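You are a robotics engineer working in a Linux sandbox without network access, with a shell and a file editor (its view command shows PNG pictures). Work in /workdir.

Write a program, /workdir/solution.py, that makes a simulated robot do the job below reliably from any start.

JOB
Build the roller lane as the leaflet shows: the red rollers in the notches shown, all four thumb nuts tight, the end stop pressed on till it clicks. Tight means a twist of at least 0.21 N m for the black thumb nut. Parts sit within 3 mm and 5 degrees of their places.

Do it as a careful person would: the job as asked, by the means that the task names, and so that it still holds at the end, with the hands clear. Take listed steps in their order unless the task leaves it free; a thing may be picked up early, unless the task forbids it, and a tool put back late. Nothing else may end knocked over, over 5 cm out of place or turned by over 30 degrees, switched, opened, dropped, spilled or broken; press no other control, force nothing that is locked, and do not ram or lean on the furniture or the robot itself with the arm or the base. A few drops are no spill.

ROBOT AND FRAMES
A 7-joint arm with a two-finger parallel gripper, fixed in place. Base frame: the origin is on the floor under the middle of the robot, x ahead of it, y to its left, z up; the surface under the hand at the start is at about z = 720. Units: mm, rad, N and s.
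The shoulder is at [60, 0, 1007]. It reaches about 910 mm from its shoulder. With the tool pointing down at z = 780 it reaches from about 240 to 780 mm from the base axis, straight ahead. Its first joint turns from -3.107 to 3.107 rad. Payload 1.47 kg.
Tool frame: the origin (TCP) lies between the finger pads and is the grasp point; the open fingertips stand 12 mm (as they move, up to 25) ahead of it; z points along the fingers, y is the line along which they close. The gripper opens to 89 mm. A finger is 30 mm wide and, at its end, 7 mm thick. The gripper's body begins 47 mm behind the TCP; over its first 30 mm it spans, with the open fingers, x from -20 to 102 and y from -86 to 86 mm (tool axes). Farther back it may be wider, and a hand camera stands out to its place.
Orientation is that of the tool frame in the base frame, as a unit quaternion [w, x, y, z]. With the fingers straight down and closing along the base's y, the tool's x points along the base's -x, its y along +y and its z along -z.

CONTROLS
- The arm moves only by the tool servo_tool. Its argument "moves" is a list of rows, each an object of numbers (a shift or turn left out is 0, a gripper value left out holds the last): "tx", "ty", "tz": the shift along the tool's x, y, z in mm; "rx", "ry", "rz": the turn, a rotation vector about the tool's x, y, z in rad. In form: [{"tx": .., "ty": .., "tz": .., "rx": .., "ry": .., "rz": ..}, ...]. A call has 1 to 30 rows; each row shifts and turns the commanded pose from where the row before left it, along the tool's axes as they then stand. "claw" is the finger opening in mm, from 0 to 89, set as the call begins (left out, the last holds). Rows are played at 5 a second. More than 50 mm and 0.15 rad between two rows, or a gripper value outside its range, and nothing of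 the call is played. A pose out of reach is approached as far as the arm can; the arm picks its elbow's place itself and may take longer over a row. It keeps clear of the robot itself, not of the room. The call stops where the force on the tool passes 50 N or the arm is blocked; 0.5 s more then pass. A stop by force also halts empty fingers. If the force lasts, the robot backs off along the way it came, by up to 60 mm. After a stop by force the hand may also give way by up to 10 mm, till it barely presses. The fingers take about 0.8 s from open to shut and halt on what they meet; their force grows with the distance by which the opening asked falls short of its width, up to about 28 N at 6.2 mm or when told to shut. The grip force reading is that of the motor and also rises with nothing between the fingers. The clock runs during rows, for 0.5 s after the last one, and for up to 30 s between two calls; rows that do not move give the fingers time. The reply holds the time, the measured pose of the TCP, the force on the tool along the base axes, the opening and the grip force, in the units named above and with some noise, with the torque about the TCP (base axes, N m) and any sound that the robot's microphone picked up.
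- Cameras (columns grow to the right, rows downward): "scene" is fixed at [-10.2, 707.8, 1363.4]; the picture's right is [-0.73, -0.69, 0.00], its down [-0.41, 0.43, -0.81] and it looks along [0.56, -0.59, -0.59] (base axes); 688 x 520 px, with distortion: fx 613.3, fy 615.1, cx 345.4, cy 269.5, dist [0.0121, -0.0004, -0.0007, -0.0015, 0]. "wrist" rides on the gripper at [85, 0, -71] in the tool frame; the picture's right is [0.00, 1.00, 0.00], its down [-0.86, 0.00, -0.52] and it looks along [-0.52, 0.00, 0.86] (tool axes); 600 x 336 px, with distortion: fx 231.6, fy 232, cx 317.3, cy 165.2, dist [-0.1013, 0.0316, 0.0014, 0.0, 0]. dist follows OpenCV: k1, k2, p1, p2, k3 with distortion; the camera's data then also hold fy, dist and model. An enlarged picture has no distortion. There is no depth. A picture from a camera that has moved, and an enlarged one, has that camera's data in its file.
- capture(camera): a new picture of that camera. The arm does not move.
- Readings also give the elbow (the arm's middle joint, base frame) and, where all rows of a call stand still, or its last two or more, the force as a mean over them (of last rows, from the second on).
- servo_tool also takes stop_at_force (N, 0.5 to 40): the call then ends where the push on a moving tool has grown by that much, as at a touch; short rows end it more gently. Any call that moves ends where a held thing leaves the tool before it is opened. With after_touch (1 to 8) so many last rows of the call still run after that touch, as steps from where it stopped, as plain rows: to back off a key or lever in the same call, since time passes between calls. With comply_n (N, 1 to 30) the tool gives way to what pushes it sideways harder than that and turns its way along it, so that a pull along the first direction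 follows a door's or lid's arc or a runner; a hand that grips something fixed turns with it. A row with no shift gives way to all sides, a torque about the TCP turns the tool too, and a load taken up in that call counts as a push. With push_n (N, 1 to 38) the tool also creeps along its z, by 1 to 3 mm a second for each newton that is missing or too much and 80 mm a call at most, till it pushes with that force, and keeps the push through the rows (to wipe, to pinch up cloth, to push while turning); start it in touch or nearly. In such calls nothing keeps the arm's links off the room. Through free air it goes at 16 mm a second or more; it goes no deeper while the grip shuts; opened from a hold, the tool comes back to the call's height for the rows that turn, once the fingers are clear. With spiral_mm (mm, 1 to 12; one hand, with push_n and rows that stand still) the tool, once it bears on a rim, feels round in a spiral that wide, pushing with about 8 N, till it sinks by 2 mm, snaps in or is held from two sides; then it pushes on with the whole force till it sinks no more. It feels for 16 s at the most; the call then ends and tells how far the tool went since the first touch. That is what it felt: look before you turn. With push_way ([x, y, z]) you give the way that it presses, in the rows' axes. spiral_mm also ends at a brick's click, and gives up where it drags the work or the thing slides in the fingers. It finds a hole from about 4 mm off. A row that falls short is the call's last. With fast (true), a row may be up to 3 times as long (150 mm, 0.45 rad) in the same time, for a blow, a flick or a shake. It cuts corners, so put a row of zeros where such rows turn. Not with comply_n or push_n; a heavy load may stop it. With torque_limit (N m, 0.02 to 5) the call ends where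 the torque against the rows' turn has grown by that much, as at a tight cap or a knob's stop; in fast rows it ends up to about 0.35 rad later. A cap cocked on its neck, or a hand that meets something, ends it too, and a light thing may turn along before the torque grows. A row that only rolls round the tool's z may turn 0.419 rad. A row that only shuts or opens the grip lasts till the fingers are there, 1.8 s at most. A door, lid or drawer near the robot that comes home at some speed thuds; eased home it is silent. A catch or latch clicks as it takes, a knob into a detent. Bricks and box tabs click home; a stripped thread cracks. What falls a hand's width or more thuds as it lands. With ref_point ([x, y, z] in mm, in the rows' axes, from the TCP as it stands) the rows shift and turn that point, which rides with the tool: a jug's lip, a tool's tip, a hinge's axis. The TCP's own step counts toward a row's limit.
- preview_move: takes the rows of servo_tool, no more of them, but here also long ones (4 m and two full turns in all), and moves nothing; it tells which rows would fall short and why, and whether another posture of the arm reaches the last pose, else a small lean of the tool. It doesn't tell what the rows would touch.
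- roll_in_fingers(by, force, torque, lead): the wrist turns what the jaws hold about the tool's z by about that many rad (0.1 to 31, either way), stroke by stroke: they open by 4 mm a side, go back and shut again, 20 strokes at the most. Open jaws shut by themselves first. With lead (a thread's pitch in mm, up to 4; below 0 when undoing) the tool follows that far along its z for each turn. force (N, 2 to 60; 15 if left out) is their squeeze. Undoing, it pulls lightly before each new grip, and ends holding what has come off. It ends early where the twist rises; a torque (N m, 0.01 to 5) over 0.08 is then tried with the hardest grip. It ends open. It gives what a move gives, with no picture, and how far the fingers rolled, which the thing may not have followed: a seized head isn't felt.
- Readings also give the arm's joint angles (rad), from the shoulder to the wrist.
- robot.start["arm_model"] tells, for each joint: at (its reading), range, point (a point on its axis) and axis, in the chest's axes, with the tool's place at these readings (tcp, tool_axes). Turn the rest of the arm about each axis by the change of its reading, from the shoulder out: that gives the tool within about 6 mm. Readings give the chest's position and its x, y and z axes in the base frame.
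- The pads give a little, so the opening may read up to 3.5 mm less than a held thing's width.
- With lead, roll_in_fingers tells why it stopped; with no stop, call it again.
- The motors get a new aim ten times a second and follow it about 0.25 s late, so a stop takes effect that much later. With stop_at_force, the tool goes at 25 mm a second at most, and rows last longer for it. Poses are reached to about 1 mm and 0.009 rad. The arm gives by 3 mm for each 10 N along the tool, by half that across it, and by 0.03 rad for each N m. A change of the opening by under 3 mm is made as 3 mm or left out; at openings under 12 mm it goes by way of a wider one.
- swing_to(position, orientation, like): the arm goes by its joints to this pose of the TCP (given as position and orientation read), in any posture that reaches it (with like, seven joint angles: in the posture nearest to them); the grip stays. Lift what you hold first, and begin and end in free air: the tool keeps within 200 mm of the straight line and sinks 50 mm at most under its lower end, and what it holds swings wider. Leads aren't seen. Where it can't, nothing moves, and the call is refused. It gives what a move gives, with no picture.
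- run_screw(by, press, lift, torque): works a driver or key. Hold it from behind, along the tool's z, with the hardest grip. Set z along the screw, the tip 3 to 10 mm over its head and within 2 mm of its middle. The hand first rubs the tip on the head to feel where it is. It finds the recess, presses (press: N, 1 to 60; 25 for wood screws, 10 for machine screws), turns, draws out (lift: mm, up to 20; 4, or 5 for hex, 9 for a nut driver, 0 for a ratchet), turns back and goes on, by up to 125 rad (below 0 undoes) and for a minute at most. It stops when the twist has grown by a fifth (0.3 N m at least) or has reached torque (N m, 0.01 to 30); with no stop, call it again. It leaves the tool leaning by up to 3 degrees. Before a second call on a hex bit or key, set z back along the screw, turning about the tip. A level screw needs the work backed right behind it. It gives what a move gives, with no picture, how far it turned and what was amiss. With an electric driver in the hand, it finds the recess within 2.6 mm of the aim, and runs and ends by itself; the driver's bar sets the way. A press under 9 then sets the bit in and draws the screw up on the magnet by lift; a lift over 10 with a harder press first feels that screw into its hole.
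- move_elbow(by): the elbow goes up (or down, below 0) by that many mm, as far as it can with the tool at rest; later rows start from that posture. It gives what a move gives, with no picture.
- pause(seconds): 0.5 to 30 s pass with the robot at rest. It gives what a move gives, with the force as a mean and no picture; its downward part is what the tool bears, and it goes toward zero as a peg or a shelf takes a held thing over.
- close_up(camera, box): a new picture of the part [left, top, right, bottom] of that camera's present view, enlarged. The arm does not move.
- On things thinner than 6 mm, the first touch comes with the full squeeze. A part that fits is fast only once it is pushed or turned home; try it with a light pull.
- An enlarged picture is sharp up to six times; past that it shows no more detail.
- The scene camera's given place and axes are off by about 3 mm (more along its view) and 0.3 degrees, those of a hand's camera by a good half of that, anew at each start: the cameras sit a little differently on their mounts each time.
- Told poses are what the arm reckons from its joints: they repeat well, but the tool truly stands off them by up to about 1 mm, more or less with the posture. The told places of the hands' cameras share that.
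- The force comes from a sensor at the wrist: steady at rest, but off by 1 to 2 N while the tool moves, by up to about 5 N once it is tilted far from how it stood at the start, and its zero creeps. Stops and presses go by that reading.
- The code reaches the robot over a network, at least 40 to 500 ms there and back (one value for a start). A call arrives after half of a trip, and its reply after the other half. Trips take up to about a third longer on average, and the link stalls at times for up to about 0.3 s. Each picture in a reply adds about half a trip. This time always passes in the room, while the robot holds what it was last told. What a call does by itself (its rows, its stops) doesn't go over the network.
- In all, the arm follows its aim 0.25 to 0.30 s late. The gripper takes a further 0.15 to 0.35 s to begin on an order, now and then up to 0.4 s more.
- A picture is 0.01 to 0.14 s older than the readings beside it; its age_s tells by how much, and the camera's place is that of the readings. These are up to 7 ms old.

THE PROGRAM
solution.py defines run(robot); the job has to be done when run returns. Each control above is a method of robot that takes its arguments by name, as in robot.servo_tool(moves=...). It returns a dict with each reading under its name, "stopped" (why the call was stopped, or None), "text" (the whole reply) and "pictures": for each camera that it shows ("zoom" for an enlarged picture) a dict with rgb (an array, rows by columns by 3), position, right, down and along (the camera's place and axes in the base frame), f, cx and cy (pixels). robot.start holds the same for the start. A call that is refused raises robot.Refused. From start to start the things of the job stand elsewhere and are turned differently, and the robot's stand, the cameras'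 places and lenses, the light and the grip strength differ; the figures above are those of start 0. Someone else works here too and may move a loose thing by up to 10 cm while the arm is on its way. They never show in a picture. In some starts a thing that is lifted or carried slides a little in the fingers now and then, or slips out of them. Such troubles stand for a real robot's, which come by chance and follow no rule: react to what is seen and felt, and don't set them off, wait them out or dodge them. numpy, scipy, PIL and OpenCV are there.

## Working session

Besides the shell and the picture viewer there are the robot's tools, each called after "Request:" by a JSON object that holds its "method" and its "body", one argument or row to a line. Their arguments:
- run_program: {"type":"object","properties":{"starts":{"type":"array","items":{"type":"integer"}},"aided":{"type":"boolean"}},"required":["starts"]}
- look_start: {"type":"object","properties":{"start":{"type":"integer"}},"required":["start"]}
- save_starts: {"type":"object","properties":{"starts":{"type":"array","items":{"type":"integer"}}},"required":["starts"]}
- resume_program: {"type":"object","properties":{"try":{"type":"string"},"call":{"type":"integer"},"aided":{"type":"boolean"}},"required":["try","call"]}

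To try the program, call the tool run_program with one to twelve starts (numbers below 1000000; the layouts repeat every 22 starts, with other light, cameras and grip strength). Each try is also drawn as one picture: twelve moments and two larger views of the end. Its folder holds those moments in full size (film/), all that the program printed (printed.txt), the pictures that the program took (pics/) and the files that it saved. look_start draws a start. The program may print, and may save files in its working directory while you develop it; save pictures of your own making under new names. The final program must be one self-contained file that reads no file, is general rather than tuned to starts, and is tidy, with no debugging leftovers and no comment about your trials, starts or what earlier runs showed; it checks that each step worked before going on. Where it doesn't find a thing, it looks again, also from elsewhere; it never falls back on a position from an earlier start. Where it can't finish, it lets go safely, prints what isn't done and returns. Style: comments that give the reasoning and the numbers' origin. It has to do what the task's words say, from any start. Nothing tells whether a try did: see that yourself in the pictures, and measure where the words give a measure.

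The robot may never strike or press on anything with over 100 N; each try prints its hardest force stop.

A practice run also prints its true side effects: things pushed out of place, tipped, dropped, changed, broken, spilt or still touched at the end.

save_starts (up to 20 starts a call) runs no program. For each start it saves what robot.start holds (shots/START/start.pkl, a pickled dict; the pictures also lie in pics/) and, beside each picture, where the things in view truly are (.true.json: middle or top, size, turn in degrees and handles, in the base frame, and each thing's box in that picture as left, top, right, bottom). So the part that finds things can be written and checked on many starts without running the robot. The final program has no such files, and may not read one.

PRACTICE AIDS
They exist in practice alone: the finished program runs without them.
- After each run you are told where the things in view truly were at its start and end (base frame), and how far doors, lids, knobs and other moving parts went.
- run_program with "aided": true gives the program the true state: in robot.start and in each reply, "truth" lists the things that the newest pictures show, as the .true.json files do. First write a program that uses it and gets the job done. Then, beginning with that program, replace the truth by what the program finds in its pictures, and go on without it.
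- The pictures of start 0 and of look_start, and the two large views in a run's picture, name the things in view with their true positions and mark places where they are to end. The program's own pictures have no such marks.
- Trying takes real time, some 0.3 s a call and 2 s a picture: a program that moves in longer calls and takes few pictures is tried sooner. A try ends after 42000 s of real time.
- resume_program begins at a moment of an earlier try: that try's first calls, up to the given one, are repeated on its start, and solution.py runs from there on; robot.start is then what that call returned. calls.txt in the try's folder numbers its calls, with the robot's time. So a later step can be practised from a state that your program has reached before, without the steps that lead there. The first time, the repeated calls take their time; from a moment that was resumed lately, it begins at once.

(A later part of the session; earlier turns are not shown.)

```bash
cd /workdir && cat src/30_find.py src/35_leaflet.py src/40_arm.py
```

```text
# ---------------------------------------------------------------------------------------------
# Finding things: colour on a level plan proposes places, and the outline's fit confirms them
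# ---------------------------------------------------------------------------------------------
def ramp(value, low, high):
    return np.clip((value - low) / (high - low), 0, 1)


def likeness(kind, colours):
    """How much colours look like a thing's, from 0 to 1, whatever the lighting.

    The bounds lie well outside the spread of the log ratios measured on each thing."""
    red, green, blue = np.moveaxis(np.log(np.maximum(colours, 0) + 8), -1, 0)
    reddish, yellowish = red - green, green - blue
    if kind == 'plate':
        return ramp(np.minimum(-reddish, yellowish), -0.01, 0.04) * ramp(yellowish, 0.5, 0.35)
    if kind == 'red':
        return ramp(reddish, 0.4, 0.7) * ramp(yellowish, 0.45, 0.25)
    if kind == 'stop':
        return ramp(reddish, 0.35, 0.55) * ramp(yellowish, 0.3, 0.5)
    if kind == 'guide':
        return ramp(yellowish, 0.35, 0.65) * ramp(reddish, 0.5, 0.35)
    grey = ramp(np.abs(reddish), 0.3, 0.15) * ramp(np.abs(yellowish), 0.3, 0.15)
    if kind == 'nut':
        return grey * ramp(green, np.log(170), np.log(30))
    bright = grey * ramp(green, np.log(40), np.log(280))
    if kind == 'white':     # a little warmer than the table, which is as bright
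        return bright * (0.8 + 0.2 * ramp(red - blue, -0.04, 0.04))
    return bright


def plan(views, area, height, cell):
    """The views laid out as one level plan: its points and colours, NaN where nothing shows.

    Each cell comes from the view that sees it most steeply. Past 55 degrees from straight
    down, upright things are stretched beyond recognition."""
    x, y = np.meshgrid(*(np.arange(low, high, cell) for low, high in area))
    points = np.dstack([x, y, np.full_like(x, height)])
    colours, steepest = np.full(points.shape, np.nan), np.full(x.shape, np.cos(np.radians(55)))
    for view in views:
        steep = unit(view.eye - points)[..., 2]
        take = view.shows(points) & (steep > steepest)
        blur = max(0.7, 0.3 * cell * view.focal[0] / (view.eye[2] - height))
        colours[take] = view.sample(view.project(points)[0], blur)[take]
        steepest[take] = steep[take]
    return points, colours


def across_rectangle(inner, outer, along, ends):
    """Pairs of points, one inside and one outside, across the sides and ends of a rectangle."""
    return ([((x, side * inner[1]), (x, side * outer[1])) for x in along for side in (1, -1)]
            + [((side * inner[0], y), (side * outer[0], y)) for y in ends for side in (1, -1)])


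def across_circle(x, inner, outer):
    return list(zip(ring(x, 0, 0, inner, 12)[:, :2], ring(x, 0, 0, outer, 12)[:, :2]))


ROLLER_PAIRS = across_rectangle((52, 2), (66, 14), np.linspace(-48, 48, 7), (-6, 0, 6))
BAR_PAIRS = across_rectangle((215, 2), (228, 14), NOTCHES[1:] + 19, (-3, 0, 3)) + [
    ((side * x, 0), (side * STUD_X, 0)) for side in (1, -1) for x in (190, 196, 214)]
# For each kind: the height of its widest part over the table, the plan's cell, the step between
# angles in degrees, the contrast that is half a vote, and the pairs of points.
STENCILS = {
    'plate': (12, 6.0, 4, 0.2, across_rectangle((208, 66), (240, 97), np.linspace(-180, 180, 9), (-50, -30, 30, 50))),
    'white': (17, 3.0, 6, 0.025, ROLLER_PAIRS),
    'red': (17, 3.0, 6, 0.2, ROLLER_PAIRS),
    'guide': (21, 3.0, 1.2, 0.2, BAR_PAIRS),
    'rail': (34, 3.0, 1.2, 0.04, BAR_PAIRS + [((x + side * 14, 0), (x, 0)) for x in NOTCHES for side in (1, -1)]),
    'nut': (16, 2.0, 180, 0.06, across_circle(0, 9, 22) + across_circle(0, 5, 26)),
    'stop': (30, 4.0, 180, 0.2, across_circle(0, 9, 60))}


def proposals(views, area, kind, least=0.45):
    """The poses at which most of a kind's pairs have its colour on the inside, best first."""
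    height, cell, step, half_vote, pairs = STENCILS[kind]
    points, colours = plan(views, area, TABLE + height, cell)
    border = int(np.abs(pairs).max() * 1.1 / cell) + 2
    cue = np.pad(likeness(kind, colours).astype(np.float32) / half_vote, border, constant_values=np.nan)
    rows, columns = points.shape[:2]
    angles, answers = np.radians(np.arange(0, 180, step)), []
    for angle in angles:
        answer = np.zeros((rows, columns), np.float32)
        for pair in np.rint(np.array(pairs) @ turn(0, 0, angle)[:2, :2].T / cell).astype(int) + border:
            inner, outer = (cue[v:v + rows, u:u + columns] for u, v in pair)
            contrast = np.fmax(inner - outer, 0)        # what does not show counts as 0
            answer += contrast / (contrast + 1)
        answers.append(answer / len(pairs))
    answer, angle = np.max(answers, axis=0), angles[np.argmax(answers, axis=0)]
    smooth = answer + ndimage.gaussian_filter(answer, 1.0)      # puts a plateau's peak in its middle
    peaks = (smooth == ndimage.maximum_filter(smooth, int(22 / cell) | 1)) & (answer > least)
    return [pose(points[peak], turn(0, 0, angle[peak]))
            for peak in sorted(zip(*np.nonzero(peaks)), key=lambda peak: -smooth[peak])]


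def find_plate(view):
    """The bare plate's arrow, in a green rectangle of the right size; None if there is none."""
    starts = [Part('arrow', place @ turned(0, 0, flip)) for flip in (0, np.pi)
              for place in proposals([view], ((150, 950), (-650, 650)), 'plate')[:3]]
    if starts:
        arrow = best_fit([view], starts, (20, 20, 2, 0.002, 0.002, 0.05), (8, 6, 4, 3, 2))
        return arrow if arrow.quality > 0.85 else None      # the wrong way round it gets 0.75
    return None


def has_colour(views, part):
    """Whether most of a part's body has its colour."""
    half = np.array(HALF[part.kind])
    extent = np.array({'nut': (6, 6, 0), 'stop': half / 2}.get(part.kind, (0.6 * half[0], 0, 0)))
    top = UP * (half[2] if part.kind in BARS else 3 if part.kind == 'nut' else 0)
    points = carry(part.pose, box_points(-extent, extent, 12) + top)
    colours = np.vstack([view.colours(points) for view in views])
    least = {'nut': 0.2, 'rail': 0.25}.get(part.kind, 0.4)
    return len(colours) > 0 and np.mean(likeness(part.kind, colours) > least) > 0.6


def ways_to_lie(part):
    """Poses round a roughly known one from which to fit a part, so that one fit ends right."""
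    if part.kind == 'stop':         # on its foot, its broad face or its narrow side
        foot = part.middle * (1, 1, 0) + UP * part.corners()[:, 2].min()
        poses = [pose(foot + UP * HALF['stop'][up], turn(0, 0, yaw) @ turn_onto(np.eye(3)[up], UP))
                 for up in range(3) for yaw in np.radians(np.arange(0, 180, 30))]
    elif part.kind == 'nut':        # on its collar, tipped onto its rim, on its side or on its head
        tips = [(0, 0)] + [(0.7, way) for way in range(0, 360, 60)]
        tips += [(np.pi / 2, way) for way in range(0, 360, 45)] + [(np.pi, 0)]
        poses = [pose(part.middle, turn(0, 0, np.radians(way)) @ turn(tip, 0, 0)) for tip, way in tips]
    elif part.kind in ROLLERS:
        poses = [part.pose @ turned(0, 0, yaw) for yaw in (-0.07, 0.07)]
    else:                           # a rail looks much the same one notch farther along
        poses = [part.pose @ pose((along, 0, 0)) for along in (-76, -38, 38, 76) if part.kind == 'rail']
    return [part] + [part.at(where) for where in poses]


# How far a rough pose may be off: three shifts and three turns in the part's axes.
ROUGH = {'rail': (8, 5, 3, 0.02, 0.01, 0.03), 'guide': (8, 5, 3, 0.02, 0.01, 0.03),
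         'white': (8, 5, 4, 1e-4, 0.12, 0.1), 'red': (8, 5, 4, 1e-4, 0.12, 0.1),
         'nut': (5, 5, 5, 0.4, 0.4, 1e-4), 'stop': (20, 20, 20, 0.3, 0.3, 0.3)}

# The least quality of a part seen from afar. Flat faces show nearly all of their outline; the
# shaded flanks of round things fade into the mat or the table.
LIKELY = {'rail': 0.8, 'guide': 0.75, 'stop': 0.72, 'white': 0.42, 'red': 0.42, 'nut': 0.45}


def find_parts(views, area, kinds, lane):
    """The loose parts of these kinds that show in an area, the surest first."""
    found = []
    for kind in kinds:
        for place in proposals(views, area, kind)[:3 * KIT[kind] + 12]:
            spot = place[:3, 3]
            near = sorted((view for view in views if view.shows(spot[None], 8)[0]),
                          key=lambda view: -unit(view.eye - spot)[2])[:3]
            # A part that fell onto the lane lies higher, by up to the guides' tops.
            on_lane = (np.abs(carry(inverse(lane.pose), spot))[:2] < np.add(PLATE_HALF, 20)).all()
            feet = TABLE + MAT + np.array((6, 22, 38, 50) if on_lane else (-1,))
            starts = [Part(kind, pose(view.at_height(spot, foot + HALF[kind][2]), place[:3, :3]))
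                      for view in near[:1] for foot in feet]
            if not starts or not has_colour(near[:1], starts[0]) or is_known(starts, found + lane.parts()):
                continue
            if kind != 'nut':       # its tilt takes a closer look
                starts = [other for start in starts for other in ways_to_lie(start)]
            part = best_fit(near, starts, ROUGH[kind], (18, 13) * (kind == 'stop') + (9, 6, 4, 3, 2))
            if part.quality > LIKELY[kind] and has_colour(near, part) and not is_known([part], found + lane.parts()):
                found.append(part)
    return sorted(found, key=lambda part: -part.quality)


def is_known(guesses, parts):
    """Whether a guess lies within a known part, or is that part itself a little off."""
    return any(part.gap_to(guess.middle) < (3 if part.kind == guess.kind else 0)
               for part in parts for guess in guesses)


# ---------------------------------------------------------------------------------------------
# The leaflet
# ---------------------------------------------------------------------------------------------
def dark_quadrilaterals(view):
    """The poses that the leaflet's drawing "from above" would have at each dark four-sided patch."""
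    shade = cv2.GaussianBlur(view.image.min(axis=2), (0, 0), 0.7)
    paper = ndimage.grey_closing(shade, size=int(view.focal[0] / 8))
    patches = cv2.findContours((shade < 0.62 * paper).astype(np.uint8), cv2.RETR_EXTERNAL,
                               cv2.CHAIN_APPROX_NONE)[0]
    drawn = np.c_[rectangle(0, 0, *PANEL_HALF), np.zeros(4)]
    for patch in sorted(patches, key=cv2.contourArea, reverse=True)[:12]:
        rays = view.rays(patch[:, 0]) @ view.pose[:3, :3]
        hull = cv2.convexHull((rays[:, :2] / rays[:, 2:] * 1000).astype(np.float32))
        corners = cv2.approxPolyDP(hull, 0.03 * cv2.arcLength(hull, True), True)[::-1, 0]
        for first in range(4) if len(corners) == 4 and cv2.contourArea(patch) > 1000 else ():
            _, tilt, shift = cv2.solvePnP(drawn, np.roll(corners, first, axis=0) / np.float64(1000),
                                            np.eye(3), None, flags=cv2.SOLVEPNP_SQPNP)
            yield view.pose @ pose(shift[:, 0], turn(tilt))


def read_panel(view):
    """The red rollers' notches and the drawing's pose, or None if the view does not show them.

    The drawing has the lane's own proportions, so the colours are read at the lane's places."""
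    for start in dark_quadrilaterals(view):
        panel = fit([view], Part('panel', start), (5, 5, 20, 0.2, 0.1, 0.05), (3, 2, 1, 1))

        def colours(xs, ys):
            spots = np.array([[(x, y, 0) for y in ys] for x in xs]) * PANEL_HALF[0] / PLATE_HALF[0]
            return view.sample(view.project(carry(panel.pose, spots))[0]).mean(axis=1)

        rollers, gaps = colours(NOTCHES, (-40, 40)), colours(NOTCHES[1:] + 19, (-40, 40))
        red = likeness('red', rollers) > 0.3
        white = rollers[:, 1] > 1.25 * np.median(gaps[:, 1])
        stop, no_stop = likeness('stop', colours((TAB_X, -TAB_X), (-10, 10)))
        if panel.quality > 0.6 and red.sum() == KIT['red'] and (red != white).all() and stop > no_stop + 0.3:
            upright = panel.pose @ turned(0, 0, np.pi * (panel.pose[2, 1] < 0))
            return np.nonzero(red)[0].tolist(), upright
    return None


# ---------------------------------------------------------------------------------------------
# The arm
# ---------------------------------------------------------------------------------------------
DOWN = np.diag([-1.0, 1.0, -1.0])       # fingers down, the camera on the robot's side
OPEN = 89.0


def tool_axes(yaw, lean=(0, 0, 0)):
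    """The tool pointing down, turned about the vertical and then leant by a rotation vector."""
    return turn(lean) @ turn(0, 0, yaw) @ DOWN


def yaw_and_lean(where):
    lean = turn_onto(-UP, where[:3, 2])
    return heading((lean.T @ where[:3, :3] @ DOWN)[:, 0]), turn_vector(lean)


class Arm:
    """Moves the tool to poses in the base frame, and takes the wrist camera's pictures."""

    def __init__(self, robot):
        self.robot = robot
        start, model = robot.start, robot.start['arm_model']
        self.note(start)
        chest, points = np.array(start['chest position']), np.array(model['point'])
        tool = pose(chest + model['tcp'],
                    Rotation.from_matrix(np.array(model['tool_axes']).T).as_matrix())
        self.aim = tool                 # the commanded pose, from which rows count
        self.camera = Camera(start['pictures']['wrist'])
        self.mount = inverse(tool) @ told_pose(start['pictures']['wrist'])
        self.shoulder = chest + points[1]
        # The wrist's centre lies behind the TCP and off the tool's axis.
        wrist = carry(inverse(tool), chest + points[5])
        self.wrist_back, self.wrist_aside = -wrist[2], np.hypot(*wrist[:2])
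        self.upper, self.fore = (np.linalg.norm(points[i + 2] - points[i]) for i in (1, 3))
        self.holding = False

    def note(self, reply):
        w, x, y, z = reply['orientation']
        self.reply = reply
        self.tool = pose(reply['position'], Rotation.from_quat([x, y, z, w]).as_matrix())
        self.opening = reply['opening']
        return reply

    def posture(self, where):
        """With the elbow up: the stretch left in mm, the wrist's bend and its roll."""
        fingers = where[:3, 2]
        forearm = on_axis = where[:3, 3] - self.wrist_back * fingers - self.shoulder
        for _ in range(3):
            outward = unit(forearm - (forearm @ fingers) * fingers)
            wrist = on_axis - self.wrist_aside * outward
            span = np.linalg.norm(wrist)
            along = (span ** 2 + self.upper ** 2 - self.fore ** 2) / (2 * span)
            rise = np.sqrt(max(0.0, self.upper ** 2 - along ** 2))
            forearm = wrist * (1 - along / span) - rise * unit(UP - wrist * wrist[2] / span ** 2)
        return (self.upper + self.fore - span, angle_between(unit(forearm), fingers),
                -heading(outward @ where[:3, :3]))

    def reaches(self, where, spare=1.0, roll=True):
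        """Whether a pose is within the arm's stretch, and clear of the wrist's limits."""
        stretch, bend, rolled = self.posture(where)
        # The task's inner limit, 240 mm from the base axis, is 180 mm from the shoulder.
        near = np.hypot(*(backed(where, self.wrist_back)[:2, 3] - self.shoulder[:2]))
        return (stretch > 12 * spare and near > 160 + 20 * spare and bend > 0.3 * spare
                and (abs(rolled) < 3.0 - 0.3 * spare or not roll))

    def path(self, start, goal, step=45.0):
        """Poses on the straight way, turning the way round that keeps the last joint in range."""
        (yaw, lean), (goal_yaw, goal_lean) = yaw_and_lean(start), yaw_and_lean(goal)
        shift, spin = goal[:3, 3] - start[:3, 3], wrap(goal_yaw - yaw)
        roll = self.reply['joint angles'][6] if start is self.aim else self.posture(start)[2]
        ways = []
        for spin in (spin, spin - np.copysign(2 * np.pi, spin)):
            turning = abs(spin) + np.linalg.norm(goal_lean - lean)
            count = int(np.ceil(max(1, np.linalg.norm(shift) / step, turning / 0.13)))
            ways.append([pose(start[:3, 3] + shift * t, tool_axes(yaw + spin * t, lean + (goal_lean - lean) * t))
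                         for t in np.arange(1, count + 1) / count])
            if abs(np.unwrap([roll] + [self.posture(where)[2] for where in ways[-1]])[-1]) < np.pi or turning < 0.1:
                return ways[-1]
        return ways[0]

    def route(self, goals, step):
        poses = [self.aim]
        for goal in goals:
            if goal is goals[-1] or not np.allclose(goal, poses[-1], atol=1e-4):
                poses += self.path(poses[-1], goal, step)
        return poses[1:]

    def follow(self, poses, rest=2, **options):
        """Plays poses as rows, then `rest` still ones. False if the call was stopped."""
        poses = list(poses) + [poses[-1]] * rest
        while poses:
            batch, poses = [self.aim] + poses[:30], poses[30:]
            steps = [inverse(a) @ b for a, b in zip(batch, batch[1:])]
            rows = [dict(zip(('tx', 'ty', 'tz', 'rx', 'ry', 'rz'),
                             map(float, np.r_[s[:3, 3], turn_vector(s[:3, :3])]))) for s in steps]
            stopped = self.note(self.robot.servo_tool(moves=rows, **options))['stopped']
            self.aim = batch[-1]
            if stopped:
                # The commanded pose stays on the way, as far along as the tool got.
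                gaps = [inverse(p) @ self.tool for p in batch]
                nearest = np.argmin([np.linalg.norm(np.r_[g[:3, 3], 200 * turn_vector(g[:3, :3])])
                                     for g in gaps])
                close = np.linalg.norm(turn_vector(gaps[nearest][:3, :3])) < 0.015
                self.aim = pose(self.tool[:3, 3], (batch[nearest] if close else self.tool)[:3, :3])
            if self.holding and self.opening < 8:       # every part is 16 mm thick or more
                self.holding = False
                raise Setback('it slipped out of the fingers')
            if stopped:
                return False
        return True

    def move(self, *goals, step=45.0, **options):
        """Goes through free air by straight lines."""
        arrived = self.follow(self.route(goals, step), **options)
        miss = inverse(self.aim) @ self.tool
        if not arrived or np.linalg.norm(miss[:3, 3]) > 6:
            self.aim = self.tool
            raise Setback('the arm did not get there (%s)' % (self.reply['stopped'] or 'fell short'))
        # Rows count from a commanded pose that is never told, so its estimate drifts. Pull it
        # toward the readings, but gently: they scatter by 0.5 mm and 0.005 rad about it.
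        self.aim = self.aim @ pose(0.5 * miss[:3, 3], turn(0.15 * turn_vector(miss[:3, :3])))

    def feel(self, goal, force, step=2.0, **options):
        """Goes slowly until a touch. Gives the distance that was left."""
        self.follow(self.path(self.aim, goal, step), rest=0, stop_at_force=force, **options)
        return float(np.linalg.norm(goal[:3, 3] - self.tool[:3, 3]))

    def settle(self, goal, within=0.35, yaw_within=0.02):
        """Reaches a pose more closely than one move does.

        The controller ignores errors under about 0.7 mm and 0.005 rad, and what is left stays
        during straight moves. So step off and come back until the rest is small."""
        self.move(goal)
        for attempt in range(14):
            tool = self.view().tool if yaw_within < 0.005 else self.tool
            shift = tool[:2, 3] - goal[:2, 3]
            yaw = turn_vector(tool[:3, :3] @ goal[:3, :3].T)[2]
            lenient = 1 + attempt / 10
            if abs(yaw) > yaw_within * lenient:
                twist = np.sign(yaw) * (0.012 + 0.004 * (attempt % 4))
                self.aim = pose(self.aim[:3, 3], turn(0, 0, 0.25 * yaw) @ self.aim[:3, :3])
                self.move(pose(goal[:3, 3], turn(0, 0, twist) @ goal[:3, :3]), goal)
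            elif np.linalg.norm(shift) > within * lenient:
                self.move(raised(goal, 2.5), goal)
            else:
                return

    def grip(self, opening):
        self.holding = False
        self.follow([self.aim], rest=0, claw=float(opening))
        self.follow([self.aim], rest=0)

    def roll(self, by, torque):
        """Screws a nut on. The thread's pitch is 1 mm."""
        reply = self.note(self.robot.roll_in_fingers(by=by, lead=1.0, torque=torque))
        self.aim = self.tool
        return reply

    def load(self):
        """The force and the torque on the tool, at rest."""
        reply = self.note(self.robot.pause(seconds=0.5))
        return np.array(reply.get('mean force', reply['ft_force'])), np.array(reply['moment'])

    def swing(self, goal):
        """Goes by the joints into the plain elbow-up posture."""
        x, y, z, w = map(float, Rotation.from_matrix(goal[:3, :3]).as_quat())
        like = [float(heading(goal[:3, 3] - self.shoulder)), 0.0, 0.0, 1.9, 0.0, 1.2, float(self.posture(goal)[2])]
        self.note(self.robot.swing_to(position=goal[:3, 3].tolist(), orientation=[w, x, y, z], like=like))
        self.aim = self.tool

    def view(self, points=None):
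        """A wrist picture, enlarged so that it just holds the points if any are given."""
        if points is None:
            picture = self.robot.capture(camera='wrist')['pictures']['wrist']
        else:
            whole = View(self.camera.lens, self.camera)
            whole.told = self.tool @ self.mount
            pixels = np.clip(whole.project(points)[0], 0, whole.size)
            low, high = pixels.min(axis=0), pixels.max(axis=0)
            # The enlargement is sharp up to six times; past 1.3 it gains nothing on the whole.
            size = max(1 / 6, *((high - low) / whole.size)) * whole.size
            if size[0] > whole.size[0] / 1.3:
                return self.view()
            low = np.clip((low + high - size) / 2, 0, whole.size - size)
            box = [float(v) for v in (*low, *(low + size))]
            picture = self.robot.close_up(camera='wrist', box=box)['pictures']['zoom']
        # The camera's axes are told more finely than the tool's quaternion.
        return View(picture, self.camera, told_pose(picture) @ inverse(self.mount), self.opening)
```

```bash
cd /workdir && cat src/50_plan.py src/60_job.py
```

```text
# ---------------------------------------------------------------------------------------------
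# Planning: where the hand fits
# ---------------------------------------------------------------------------------------------
FAR = 15.0          # clearances are not told apart beyond this
APPROACH = 60.0     # the straight way in to a part along the fingers, and out again


class Room:
    """The known things on the table, as points that the hand keeps clear of."""

    def __init__(self, lane, mat, leaflet, loose):
        self.lane, self.mat = lane, mat
        points = [lane.surface()] + [part.surface() for part in loose]
        if leaflet is not None:     # 6 mm in front of the sheet, for the error of its pose
            points.append(carry(leaflet, box_points(*np.array(LEAFLET), 10.0) + 6 * UP))
        self.points = np.vstack(points)

    def without(self, part):
        rest = copy.copy(self)
        rest.points = self.points[part.gap_to(self.points) > 0.01]
        return rest

    def floor(self, points):
        """The height of the plate, mat or table under points."""
        on_plate, on_mat = ((np.abs(carry(inverse(thing.pose), points)[..., :2]) < np.add(half, 1.5)).all(axis=-1)
                            for thing, half in ((self.lane, PLATE_HALF), (self.mat, MAT_HALF)))
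        return self.lane.middle[2] - PLATE * ~on_plate - MAT * ~(on_plate | on_mat)

    def clearance(self, tool, opening, held=None):
        """The hand's least distance from things, and that of a part it holds."""
        boxes, corners = hand_boxes(round(opening))
        corners = carry(tool, corners.reshape(-1, 3))
        if held:
            held = held.at(tool @ held.pose)
            corners = np.vstack([corners, held.corners()])
        low, high = corners.min(axis=0) - FAR, corners.max(axis=0) + FAR
        near = self.points[self.points[:, 2] > low[2]]
        near = near[((near > low) & (near < high)).all(axis=1)]
        local = carry(inverse(tool), near)
        local[:, 1] = np.abs(local[:, 1])
        gaps = np.maximum(boxes[:, None, 0] - local, local - boxes[:, None, 1]).max(axis=2)
        return min(gaps.min(initial=FAR), held.gap_to(near).min(initial=FAR) if held else FAR)

    def headroom(self, tool, opening):
        """The height of the hand's lowest corner over what lies under it."""
        corners = carry(tool, hand_boxes(round(opening))[1].reshape(-1, 3))
        return (corners[:, 2] - self.floor(corners)).min()

    def way_in(self, tool, opening, least):
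        """The least clearance on the way in to a pose; it stops looking once under `least`."""
        gap = FAR
        for distance in np.linspace(0, APPROACH, 6):
            gap = min(gap, self.clearance(backed(tool, distance), opening))
            if gap < least:
                break
        return gap


def grips(part):
    """Ways to grip a part, as (cost, the tool's pose in the part's frame, the width gripped).

    The fingers close along an axis of the part and may lean about that axis. Their tips go a
    depth past a point of the part, which may lie aside from the pads' middle."""
    kind, half, ways = part.kind, HALF[part.kind], []
    if kind in BARS:        # at the middle, which on a rail lies between two notches
        ways = [(0.02 * (20 - depth), turn(0, 0, flip), 0, (0, 0, half[2]), 0, depth, 16)
                for flip in (0, np.pi) for depth in (18, 13, 10, 8, 6.5)]
    elif kind in ROLLERS:   # the tips just past the axis, since the lane has no room for more
        level = turn(np.arctan2(-part.pose[2, 1], part.pose[2, 2]), 0, 0)
        ways = [(abs(along) / 100 + abs(roll), level @ turn(roll, 0, 0) @ turn(0, 0, flip), lean,
                 (along, 0, 0), 0, 4.5, 24)
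                for flip in (0, np.pi) for roll in (0, -0.15, 0.15, -0.3, 0.3)
                for lean in np.arange(-0.45, 0.5, 0.075) for along in (0, -15, 15, -30, 30)]
    elif kind == 'nut':     # counted from the way round in which the fingers close level
        level = np.arctan2(-part.pose[2, 1], -part.pose[2, 0]) + np.pi
        ways = [(0.06 * (7.5 - depth) + abs(aside) / 40, turn(0, 0, level + spin), lean,
                 (0, 0, np.mean(NUT_HEAD)), aside, depth, 28)
                for spin in np.radians(np.arange(0, 360, 15)) for lean in np.radians(np.arange(-70, 71, 7))
                for aside in (0, -7, 7) for depth in (7.5, 5, 3)]
    elif kind == 'stop':    # across its width or its thickness, near its top
        ways = [(0.03 * (10 - depth) + (20 - height) / 50, turn(0, 0, quarter * np.pi / 2), lean,
                 (0, 0, height), 0, depth, 2 * half[1 - quarter % 2])
                for quarter in range(4) for lean in np.radians(np.arange(-180, 180, 7.5))
                for height in (20, 10, 0) for depth in (10, 5, 0)]
    for cost, facing, lean, point, aside, depth, width in ways:
        axes = facing @ turn(0, lean, 0) @ DOWN
        yield cost, pose(point + axes @ (aside, 0, depth - tip_reach(width)), axes), width


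def alike(goal, held):
    """The poses in which a held part sits as it does at `goal`, by its symmetry."""
    if held.kind == 'nut':
        return [goal @ turned(0, 0, spin) for spin in np.radians(np.arange(0, 360, 15))]
    roll = 0.0
    if held.kind in ROLLERS:        # rolled so that the fingers close level and point down
        roll = np.arctan2(held.pose[2, 1], held.pose[2, 2]) + np.pi
    return [goal @ turned(0, 0, flip) @ turned(roll, 0, 0) for flip in (0, np.pi)]


def plan_release(arm, room, held, width, goals, start):
    """The best (cost, tool pose, opening) to let go of a held part at one of the goals, or None."""
    tools = [where @ inverse(held.pose) for goal in goals for where in alike(goal, held)]
    tools = [tool for tool in tools if tool[2, 2] < -0.42]      # leaning by up to 65 degrees
    best = None
    costs = [angle_between(tool[:3, 2], -UP) + 0.04 * abs(arm.posture(tool)[2])
             + 0.04 * angle_between(tool[:3, 0], start[:3, 0]) for tool in tools]
    for cost, tool in sorted(zip(costs, tools), key=lambda way: way[0]):
        if best and cost > best[0]:
            break
        if not (arm.reaches(tool) and arm.reaches(raised(tool, 70)) and room.headroom(tool, width) > 1):
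            continue
        # A hand that has set its part into the lane is placed to half a millimetre.
        lowering = min(room.clearance(raised(tool, height), width) for height in (0, 10, 25, 45))
        for opening in (width + 10, width + 4) if lowering > 0.3 else ():
            gap = min(lowering, room.way_in(tool, opening, -0.5))
            total = cost + 0.1 * max(0, 3 - gap) + 0.05 * (opening < width + 10)
            if gap > -0.5 and (not best or total < best[0]):
                best = (total, tool, opening)
    return best


def plan_grip(arm, room, part, goals):
    """The best (cost, tool pose, opening, width) to pick a part for one of the goals, or None."""
    ways = [(cost + angle_between(part.pose[:3, :3] @ grip[:3, 2], -UP), grip, width)
            for cost, grip, width in grips(part) if part.pose[2, :3] @ grip[:3, 2] < -0.55]
    best, emptied = None, room.without(part)
    for cost, grip, width in sorted(ways, key=lambda way: way[0]):
        if best and cost > best[0]:
            break
        tool = part.pose @ grip
        # The part's own axis has to point up at the goal, whichever way round it goes in.
        release_lean = 0 if part.kind in ROLLERS else min(angle_between(goal[2, :3], -grip[:3, 2]) for goal in goals)
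        cost += 0.04 * abs(arm.posture(tool)[2])
        if release_lean > 1.14 or best and cost + release_lean > best[0]:
            continue
        if not (arm.reaches(tool) and arm.reaches(raised(tool, 80), 0.5) and room.headroom(tool, width) > 1.2):
            continue
        # Open wide where there is room: that forgives an error in the part's pose.
        gap, opening = max((room.way_in(tool, width + extra, 0.8) - 0.01 * extra, width + extra)
                           for extra in (16, 10, 6))
        cost += 0.15 * max(0, 4.9 - gap)
        if gap < 0.8 or best and cost + release_lean > best[0]:
            continue
        release = plan_release(arm, emptied, part.at(inverse(grip)), width, goals, tool)
        if release and (not best or cost + release[0] < best[0]):
            best = (cost + release[0], tool, opening, width)
    return best


# ---------------------------------------------------------------------------------------------
# Getting about, and knowing where things are
# ---------------------------------------------------------------------------------------------
SAFE = TABLE + MAT + PLATE + 76     # the hand travels above this: 10 mm over the tallest part
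HOME = pose((480, 0, 1050), tool_axes(np.pi, (0, -0.35, 0)))    # sees the whole table ahead


class Workplace:
    """Knows where the lane and the loose parts are, and moves the hand among them."""

    def __init__(self, robot):
        self.arm = Arm(robot)
        self.lane = self.mat = self.leaflet = None
        self.loose, self.refuted = [], []
        self.held = None            # the part in the fingers, with its pose in the tool's frame

    def room(self):
        return Room(self.lane, self.mat, self.leaflet, self.loose)

    def lowest(self, tool):
        corners = hand_boxes(round(self.arm.opening))[1].reshape(-1, 3)
        if self.held:
            corners = np.vstack([corners, self.held.corners()])
        return carry(tool, corners)[:, 2].min()

    def travel(self, goal, opening=None):
        """Takes the lowest route over the parts that is within reach and clear of everything."""
        arm, room, start = self.arm, self.room(), self.arm.aim

        def gap(tool):
            return min(room.clearance(tool, claw, self.held) for claw in {arm.opening, opening or arm.opening})

        def over(tool, rise):
            return raised(tool, max(0.0, SAFE + rise - self.lowest(tool)))

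        near = np.linalg.norm(goal[:2, 3] - start[:2, 3]) < 25 and angle_between(goal[:3, 0], start[:3, 0]) < 0.3
        routes = [[goal]] * int(near) + [[over(start, rise), over(goal, rise), goal] for rise in (0, 25, 70)]
        # Else by way of the open space over the mat, where the hand can turn freely.
        middle = np.r_[np.clip(self.mat.middle[0], 420, 520), (start[1, 3] + goal[1, 3]) / 2, SAFE + 110]
        routes.append([over(start, 0), pose(middle, start[:3, :3]), pose(middle, goal[:3, :3]), over(goal, 0), goal])
        least = min(8.0, gap(start), gap(goal)) - 0.5
        for route in routes:
            poses = arm.route(route, 20.0)
            if all(arm.reaches(tool, 0.0, roll=False) and gap(tool) > least for tool in poses):
                options = {'claw': float(opening)} if opening else {}
                return arm.move(*route, step=30.0 if self.held else 45.0, **options)
        raise Setback('no clear way for the hand')

    def look(self, target, distance, yaw, off=0.15, lean=0.0, slant=(0, 0, 0), points=None):
        """Takes a picture of a target that appears `off` behind the fingers' direction.

        `lean` tips the hand away from the robot and `slant` moves the camera against that
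        direction. Where that pose is not to be had, the nearest one that is will do."""
        arm, room = self.arm, self.room()
        outward = unit(np.cross(target - arm.shoulder, UP))
        for farther, more, flip in itertools.product((1, 1.3, 1.6), (0, 0.15, -0.15, 0.3, -0.3, 0.45), (0, np.pi)):
            axes = tool_axes(yaw + flip, outward * (lean + more))
            sight = unit(axes @ (-np.sin(off), 0, np.cos(off)) + slant)
            tool = pose(target - farther * distance * sight - axes @ arm.mount[:3, 3], axes)
            if arm.reaches(tool) and self.lowest(tool) > SAFE and room.clearance(tool, arm.opening, self.held) > 12:
                self.travel(tool)
                view = arm.view(points)
                if self.held:
                    view.hide(carry(view.tool, self.held.corners(1.0)))
                return view
        raise Setback('no place from which to look')

    def yaw_along(self, direction):
        """Of the two yaws that lay the tool's x along a direction, the one nearer its present."""
        yaw = yaw_and_lean(self.arm.aim)[0]
        return yaw + wrap(2 * (heading(direction) - yaw)) / 2

    def find_lane(self):
        """Finds the bare plate from high up, looking to the sides too if need be."""
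        for side in (0, 250, -250):
            self.arm.swing(shifted(HOME, (0, side, 0)))
            view = self.arm.view()
            arrow = find_plate(view)
            if arrow:
                self.lane = Lane(arrow.pose)
                self.mat = Part('mat', arrow.pose @ pose((0, MAT_Y, -PLATE)))
                return
        raise Setback('the base plate is not to be seen')

    def overlook(self):
        """Pictures from straight above of the mat and its surroundings, 340 mm up."""
        self.arm.grip(OPEN)
        spots = [(-330, -130), (0, -130), (330, -130), (330, 90), (0, 90), (-330, 90)]
        spots = carry(self.mat.pose, np.c_[spots, np.zeros(6)])
        if abs(spots[0, 1] - self.arm.aim[1, 3]) > abs(spots[2, 1] - self.arm.aim[1, 3]):
            spots = spots[[2, 1, 0, 5, 4, 3]]
        return [self.look(spot, 340, np.pi, off=0.35, lean=0.35) for spot in spots]

    def survey(self, views=None):
        """Finds the parts that are still loose: on the mat, or up to 180 mm beyond it."""
        views = views or self.overlook()
        corners = carry(self.mat.pose, np.c_[rectangle(0, 0, MAT_HALF[0] + 180, MAT_HALF[1] + 110), np.zeros(4)])
        left = {kind: count - sum(part.kind == kind for part in self.lane.built) for kind, count in KIT.items()}
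        found = find_parts(views, np.c_[corners.min(axis=0), corners.max(axis=0)][:2],
                           [kind for kind in left if left[kind] > 0], self.lane)
        # What a close look has refuted before comes last, unless it is much clearer now.
        found.sort(key=lambda part: 0.25 * is_known([part], self.refuted) - part.quality)
        self.loose = [part for kind in left for part in [p for p in found if p.kind == kind][:left[kind]]]

    def read_leaflet(self, views):
        """The red rollers' notches. The leaflet is looked for in the views, then all round."""
        further = (self.look(carry(self.mat.pose, (x, y, 60)), 380, np.pi, off=0.3, lean=0.55)
                   for y in (-230, 0) for x in (200, -200, 500, -500))
        for view in itertools.chain(views, further):
            reading = read_panel(view)
            if reading:
                self.leaflet = reading[1]
                frame = carry(self.leaflet, np.c_[rectangle(0, 0, *np.add(PANEL_HALF, 25)), np.zeros(4)])
                close = read_panel(self.look(self.leaflet[:3, 3], 260, np.pi, off=0.3, lean=0.7, points=frame))
                if close and close[0] == reading[0]:
                    self.leaflet = close[1]
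                    return close[0]
        raise Setback('the leaflet could not be read')

    def stud_views(self):
        """Close-ups from above of the four corners. A held bar would hide what is right below."""
        yaw = self.yaw_along(self.lane.pose[:3, 0])
        spots = carry(self.lane.pose, np.c_[rectangle(0, 0, STUD_X, STUD_Y), np.full(4, 30)])
        first = np.argmin(np.linalg.norm(spots - self.arm.aim[:3, 3], axis=1))
        slant = 0.3 * self.lane.pose[:3, 1] * bool(self.held and self.held.kind != 'nut')
        return [self.look(spot, 160, yaw, off=0.12, slant=slant * np.sign(slant @ (spot - self.lane.middle)),
                          points=spot + box_points((-32, -32, -30), (32, 32, 30)))
                for spot in np.roll(spots, -first, axis=0)]

    def calibrate(self):
        """Measures the plate, and with it how the camera sits on the hand: both follow from
        seeing the same arrow and studs with the hand turned and leant in several ways."""
        arm, middle = self.arm, self.lane.middle
        frame = carry(self.lane.pose, box_points((-110, -50, 0), (110, 50, 0)))
        views = [self.look(middle, 230, yaw * np.pi, off=0.2, lean=lean, points=frame)
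                 for yaw, lean in ((1.5, 0), (1, 0.4), (1, 0), (1, -0.3), (0.5, 0))]
        level = (5, 5, 3, 0.001, 0.001, 0.02)
        arrow = fit(views, Part('arrow', self.lane.pose), level, (6, 4, 3, 2, 1, 1), arm.camera)
        self.lane = Lane(arrow.pose)
        self.lane = fit(views + self.stud_views(), self.lane, level, (2, 1.5, 1, 1), arm.camera)
        if self.lane.quality < 0.6:
            raise Setback('the base plate could not be measured')

    def measure_lane(self):
        """Measures where the plate has slid to. Gives the close-ups that were taken."""
        for _ in range(3):
            views = self.stud_views()
            self.lane = best_fit(views, [self.lane, fit(views, self.lane, (15, 15, 0.01, 1e-5, 1e-5, 0.06), (16, 11, 7, 4))],
                                 (2, 2, 0.01, 1e-5, 1e-5, 0.01), (3, 2, 1, 1))
            if self.lane.quality > 0.5:
                return views
        raise Setback('the lane is not where it was')

    def close_views(self, part):
        """Two close-ups of a part from either side; of a bar, one at each end."""
        lengthwise = part.kind in BARS + ROLLERS
        yaw = self.yaw_along(part.pose[:3, 0]) if lengthwise else np.pi + heading(part.middle)
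        across, views = tool_axes(yaw)[:, 1], []
        for side in (1, -1):
            if part.kind in BARS:
                end = part.pose @ pose((side * (STUD_X - 25), 0, 0))
                frame = carry(end, box_points((-50, -25, -14), (50, 25, 14)))
                views.append(self.look(end[:3, 3], 190, yaw, slant=0.3 * side * across, points=frame))
            else:
                views.append(self.look(part.middle, 210, yaw, off=0.35 if lengthwise else 0.2,
                                       slant=0.45 * side * across, points=part.corners(16)))
        return views
```

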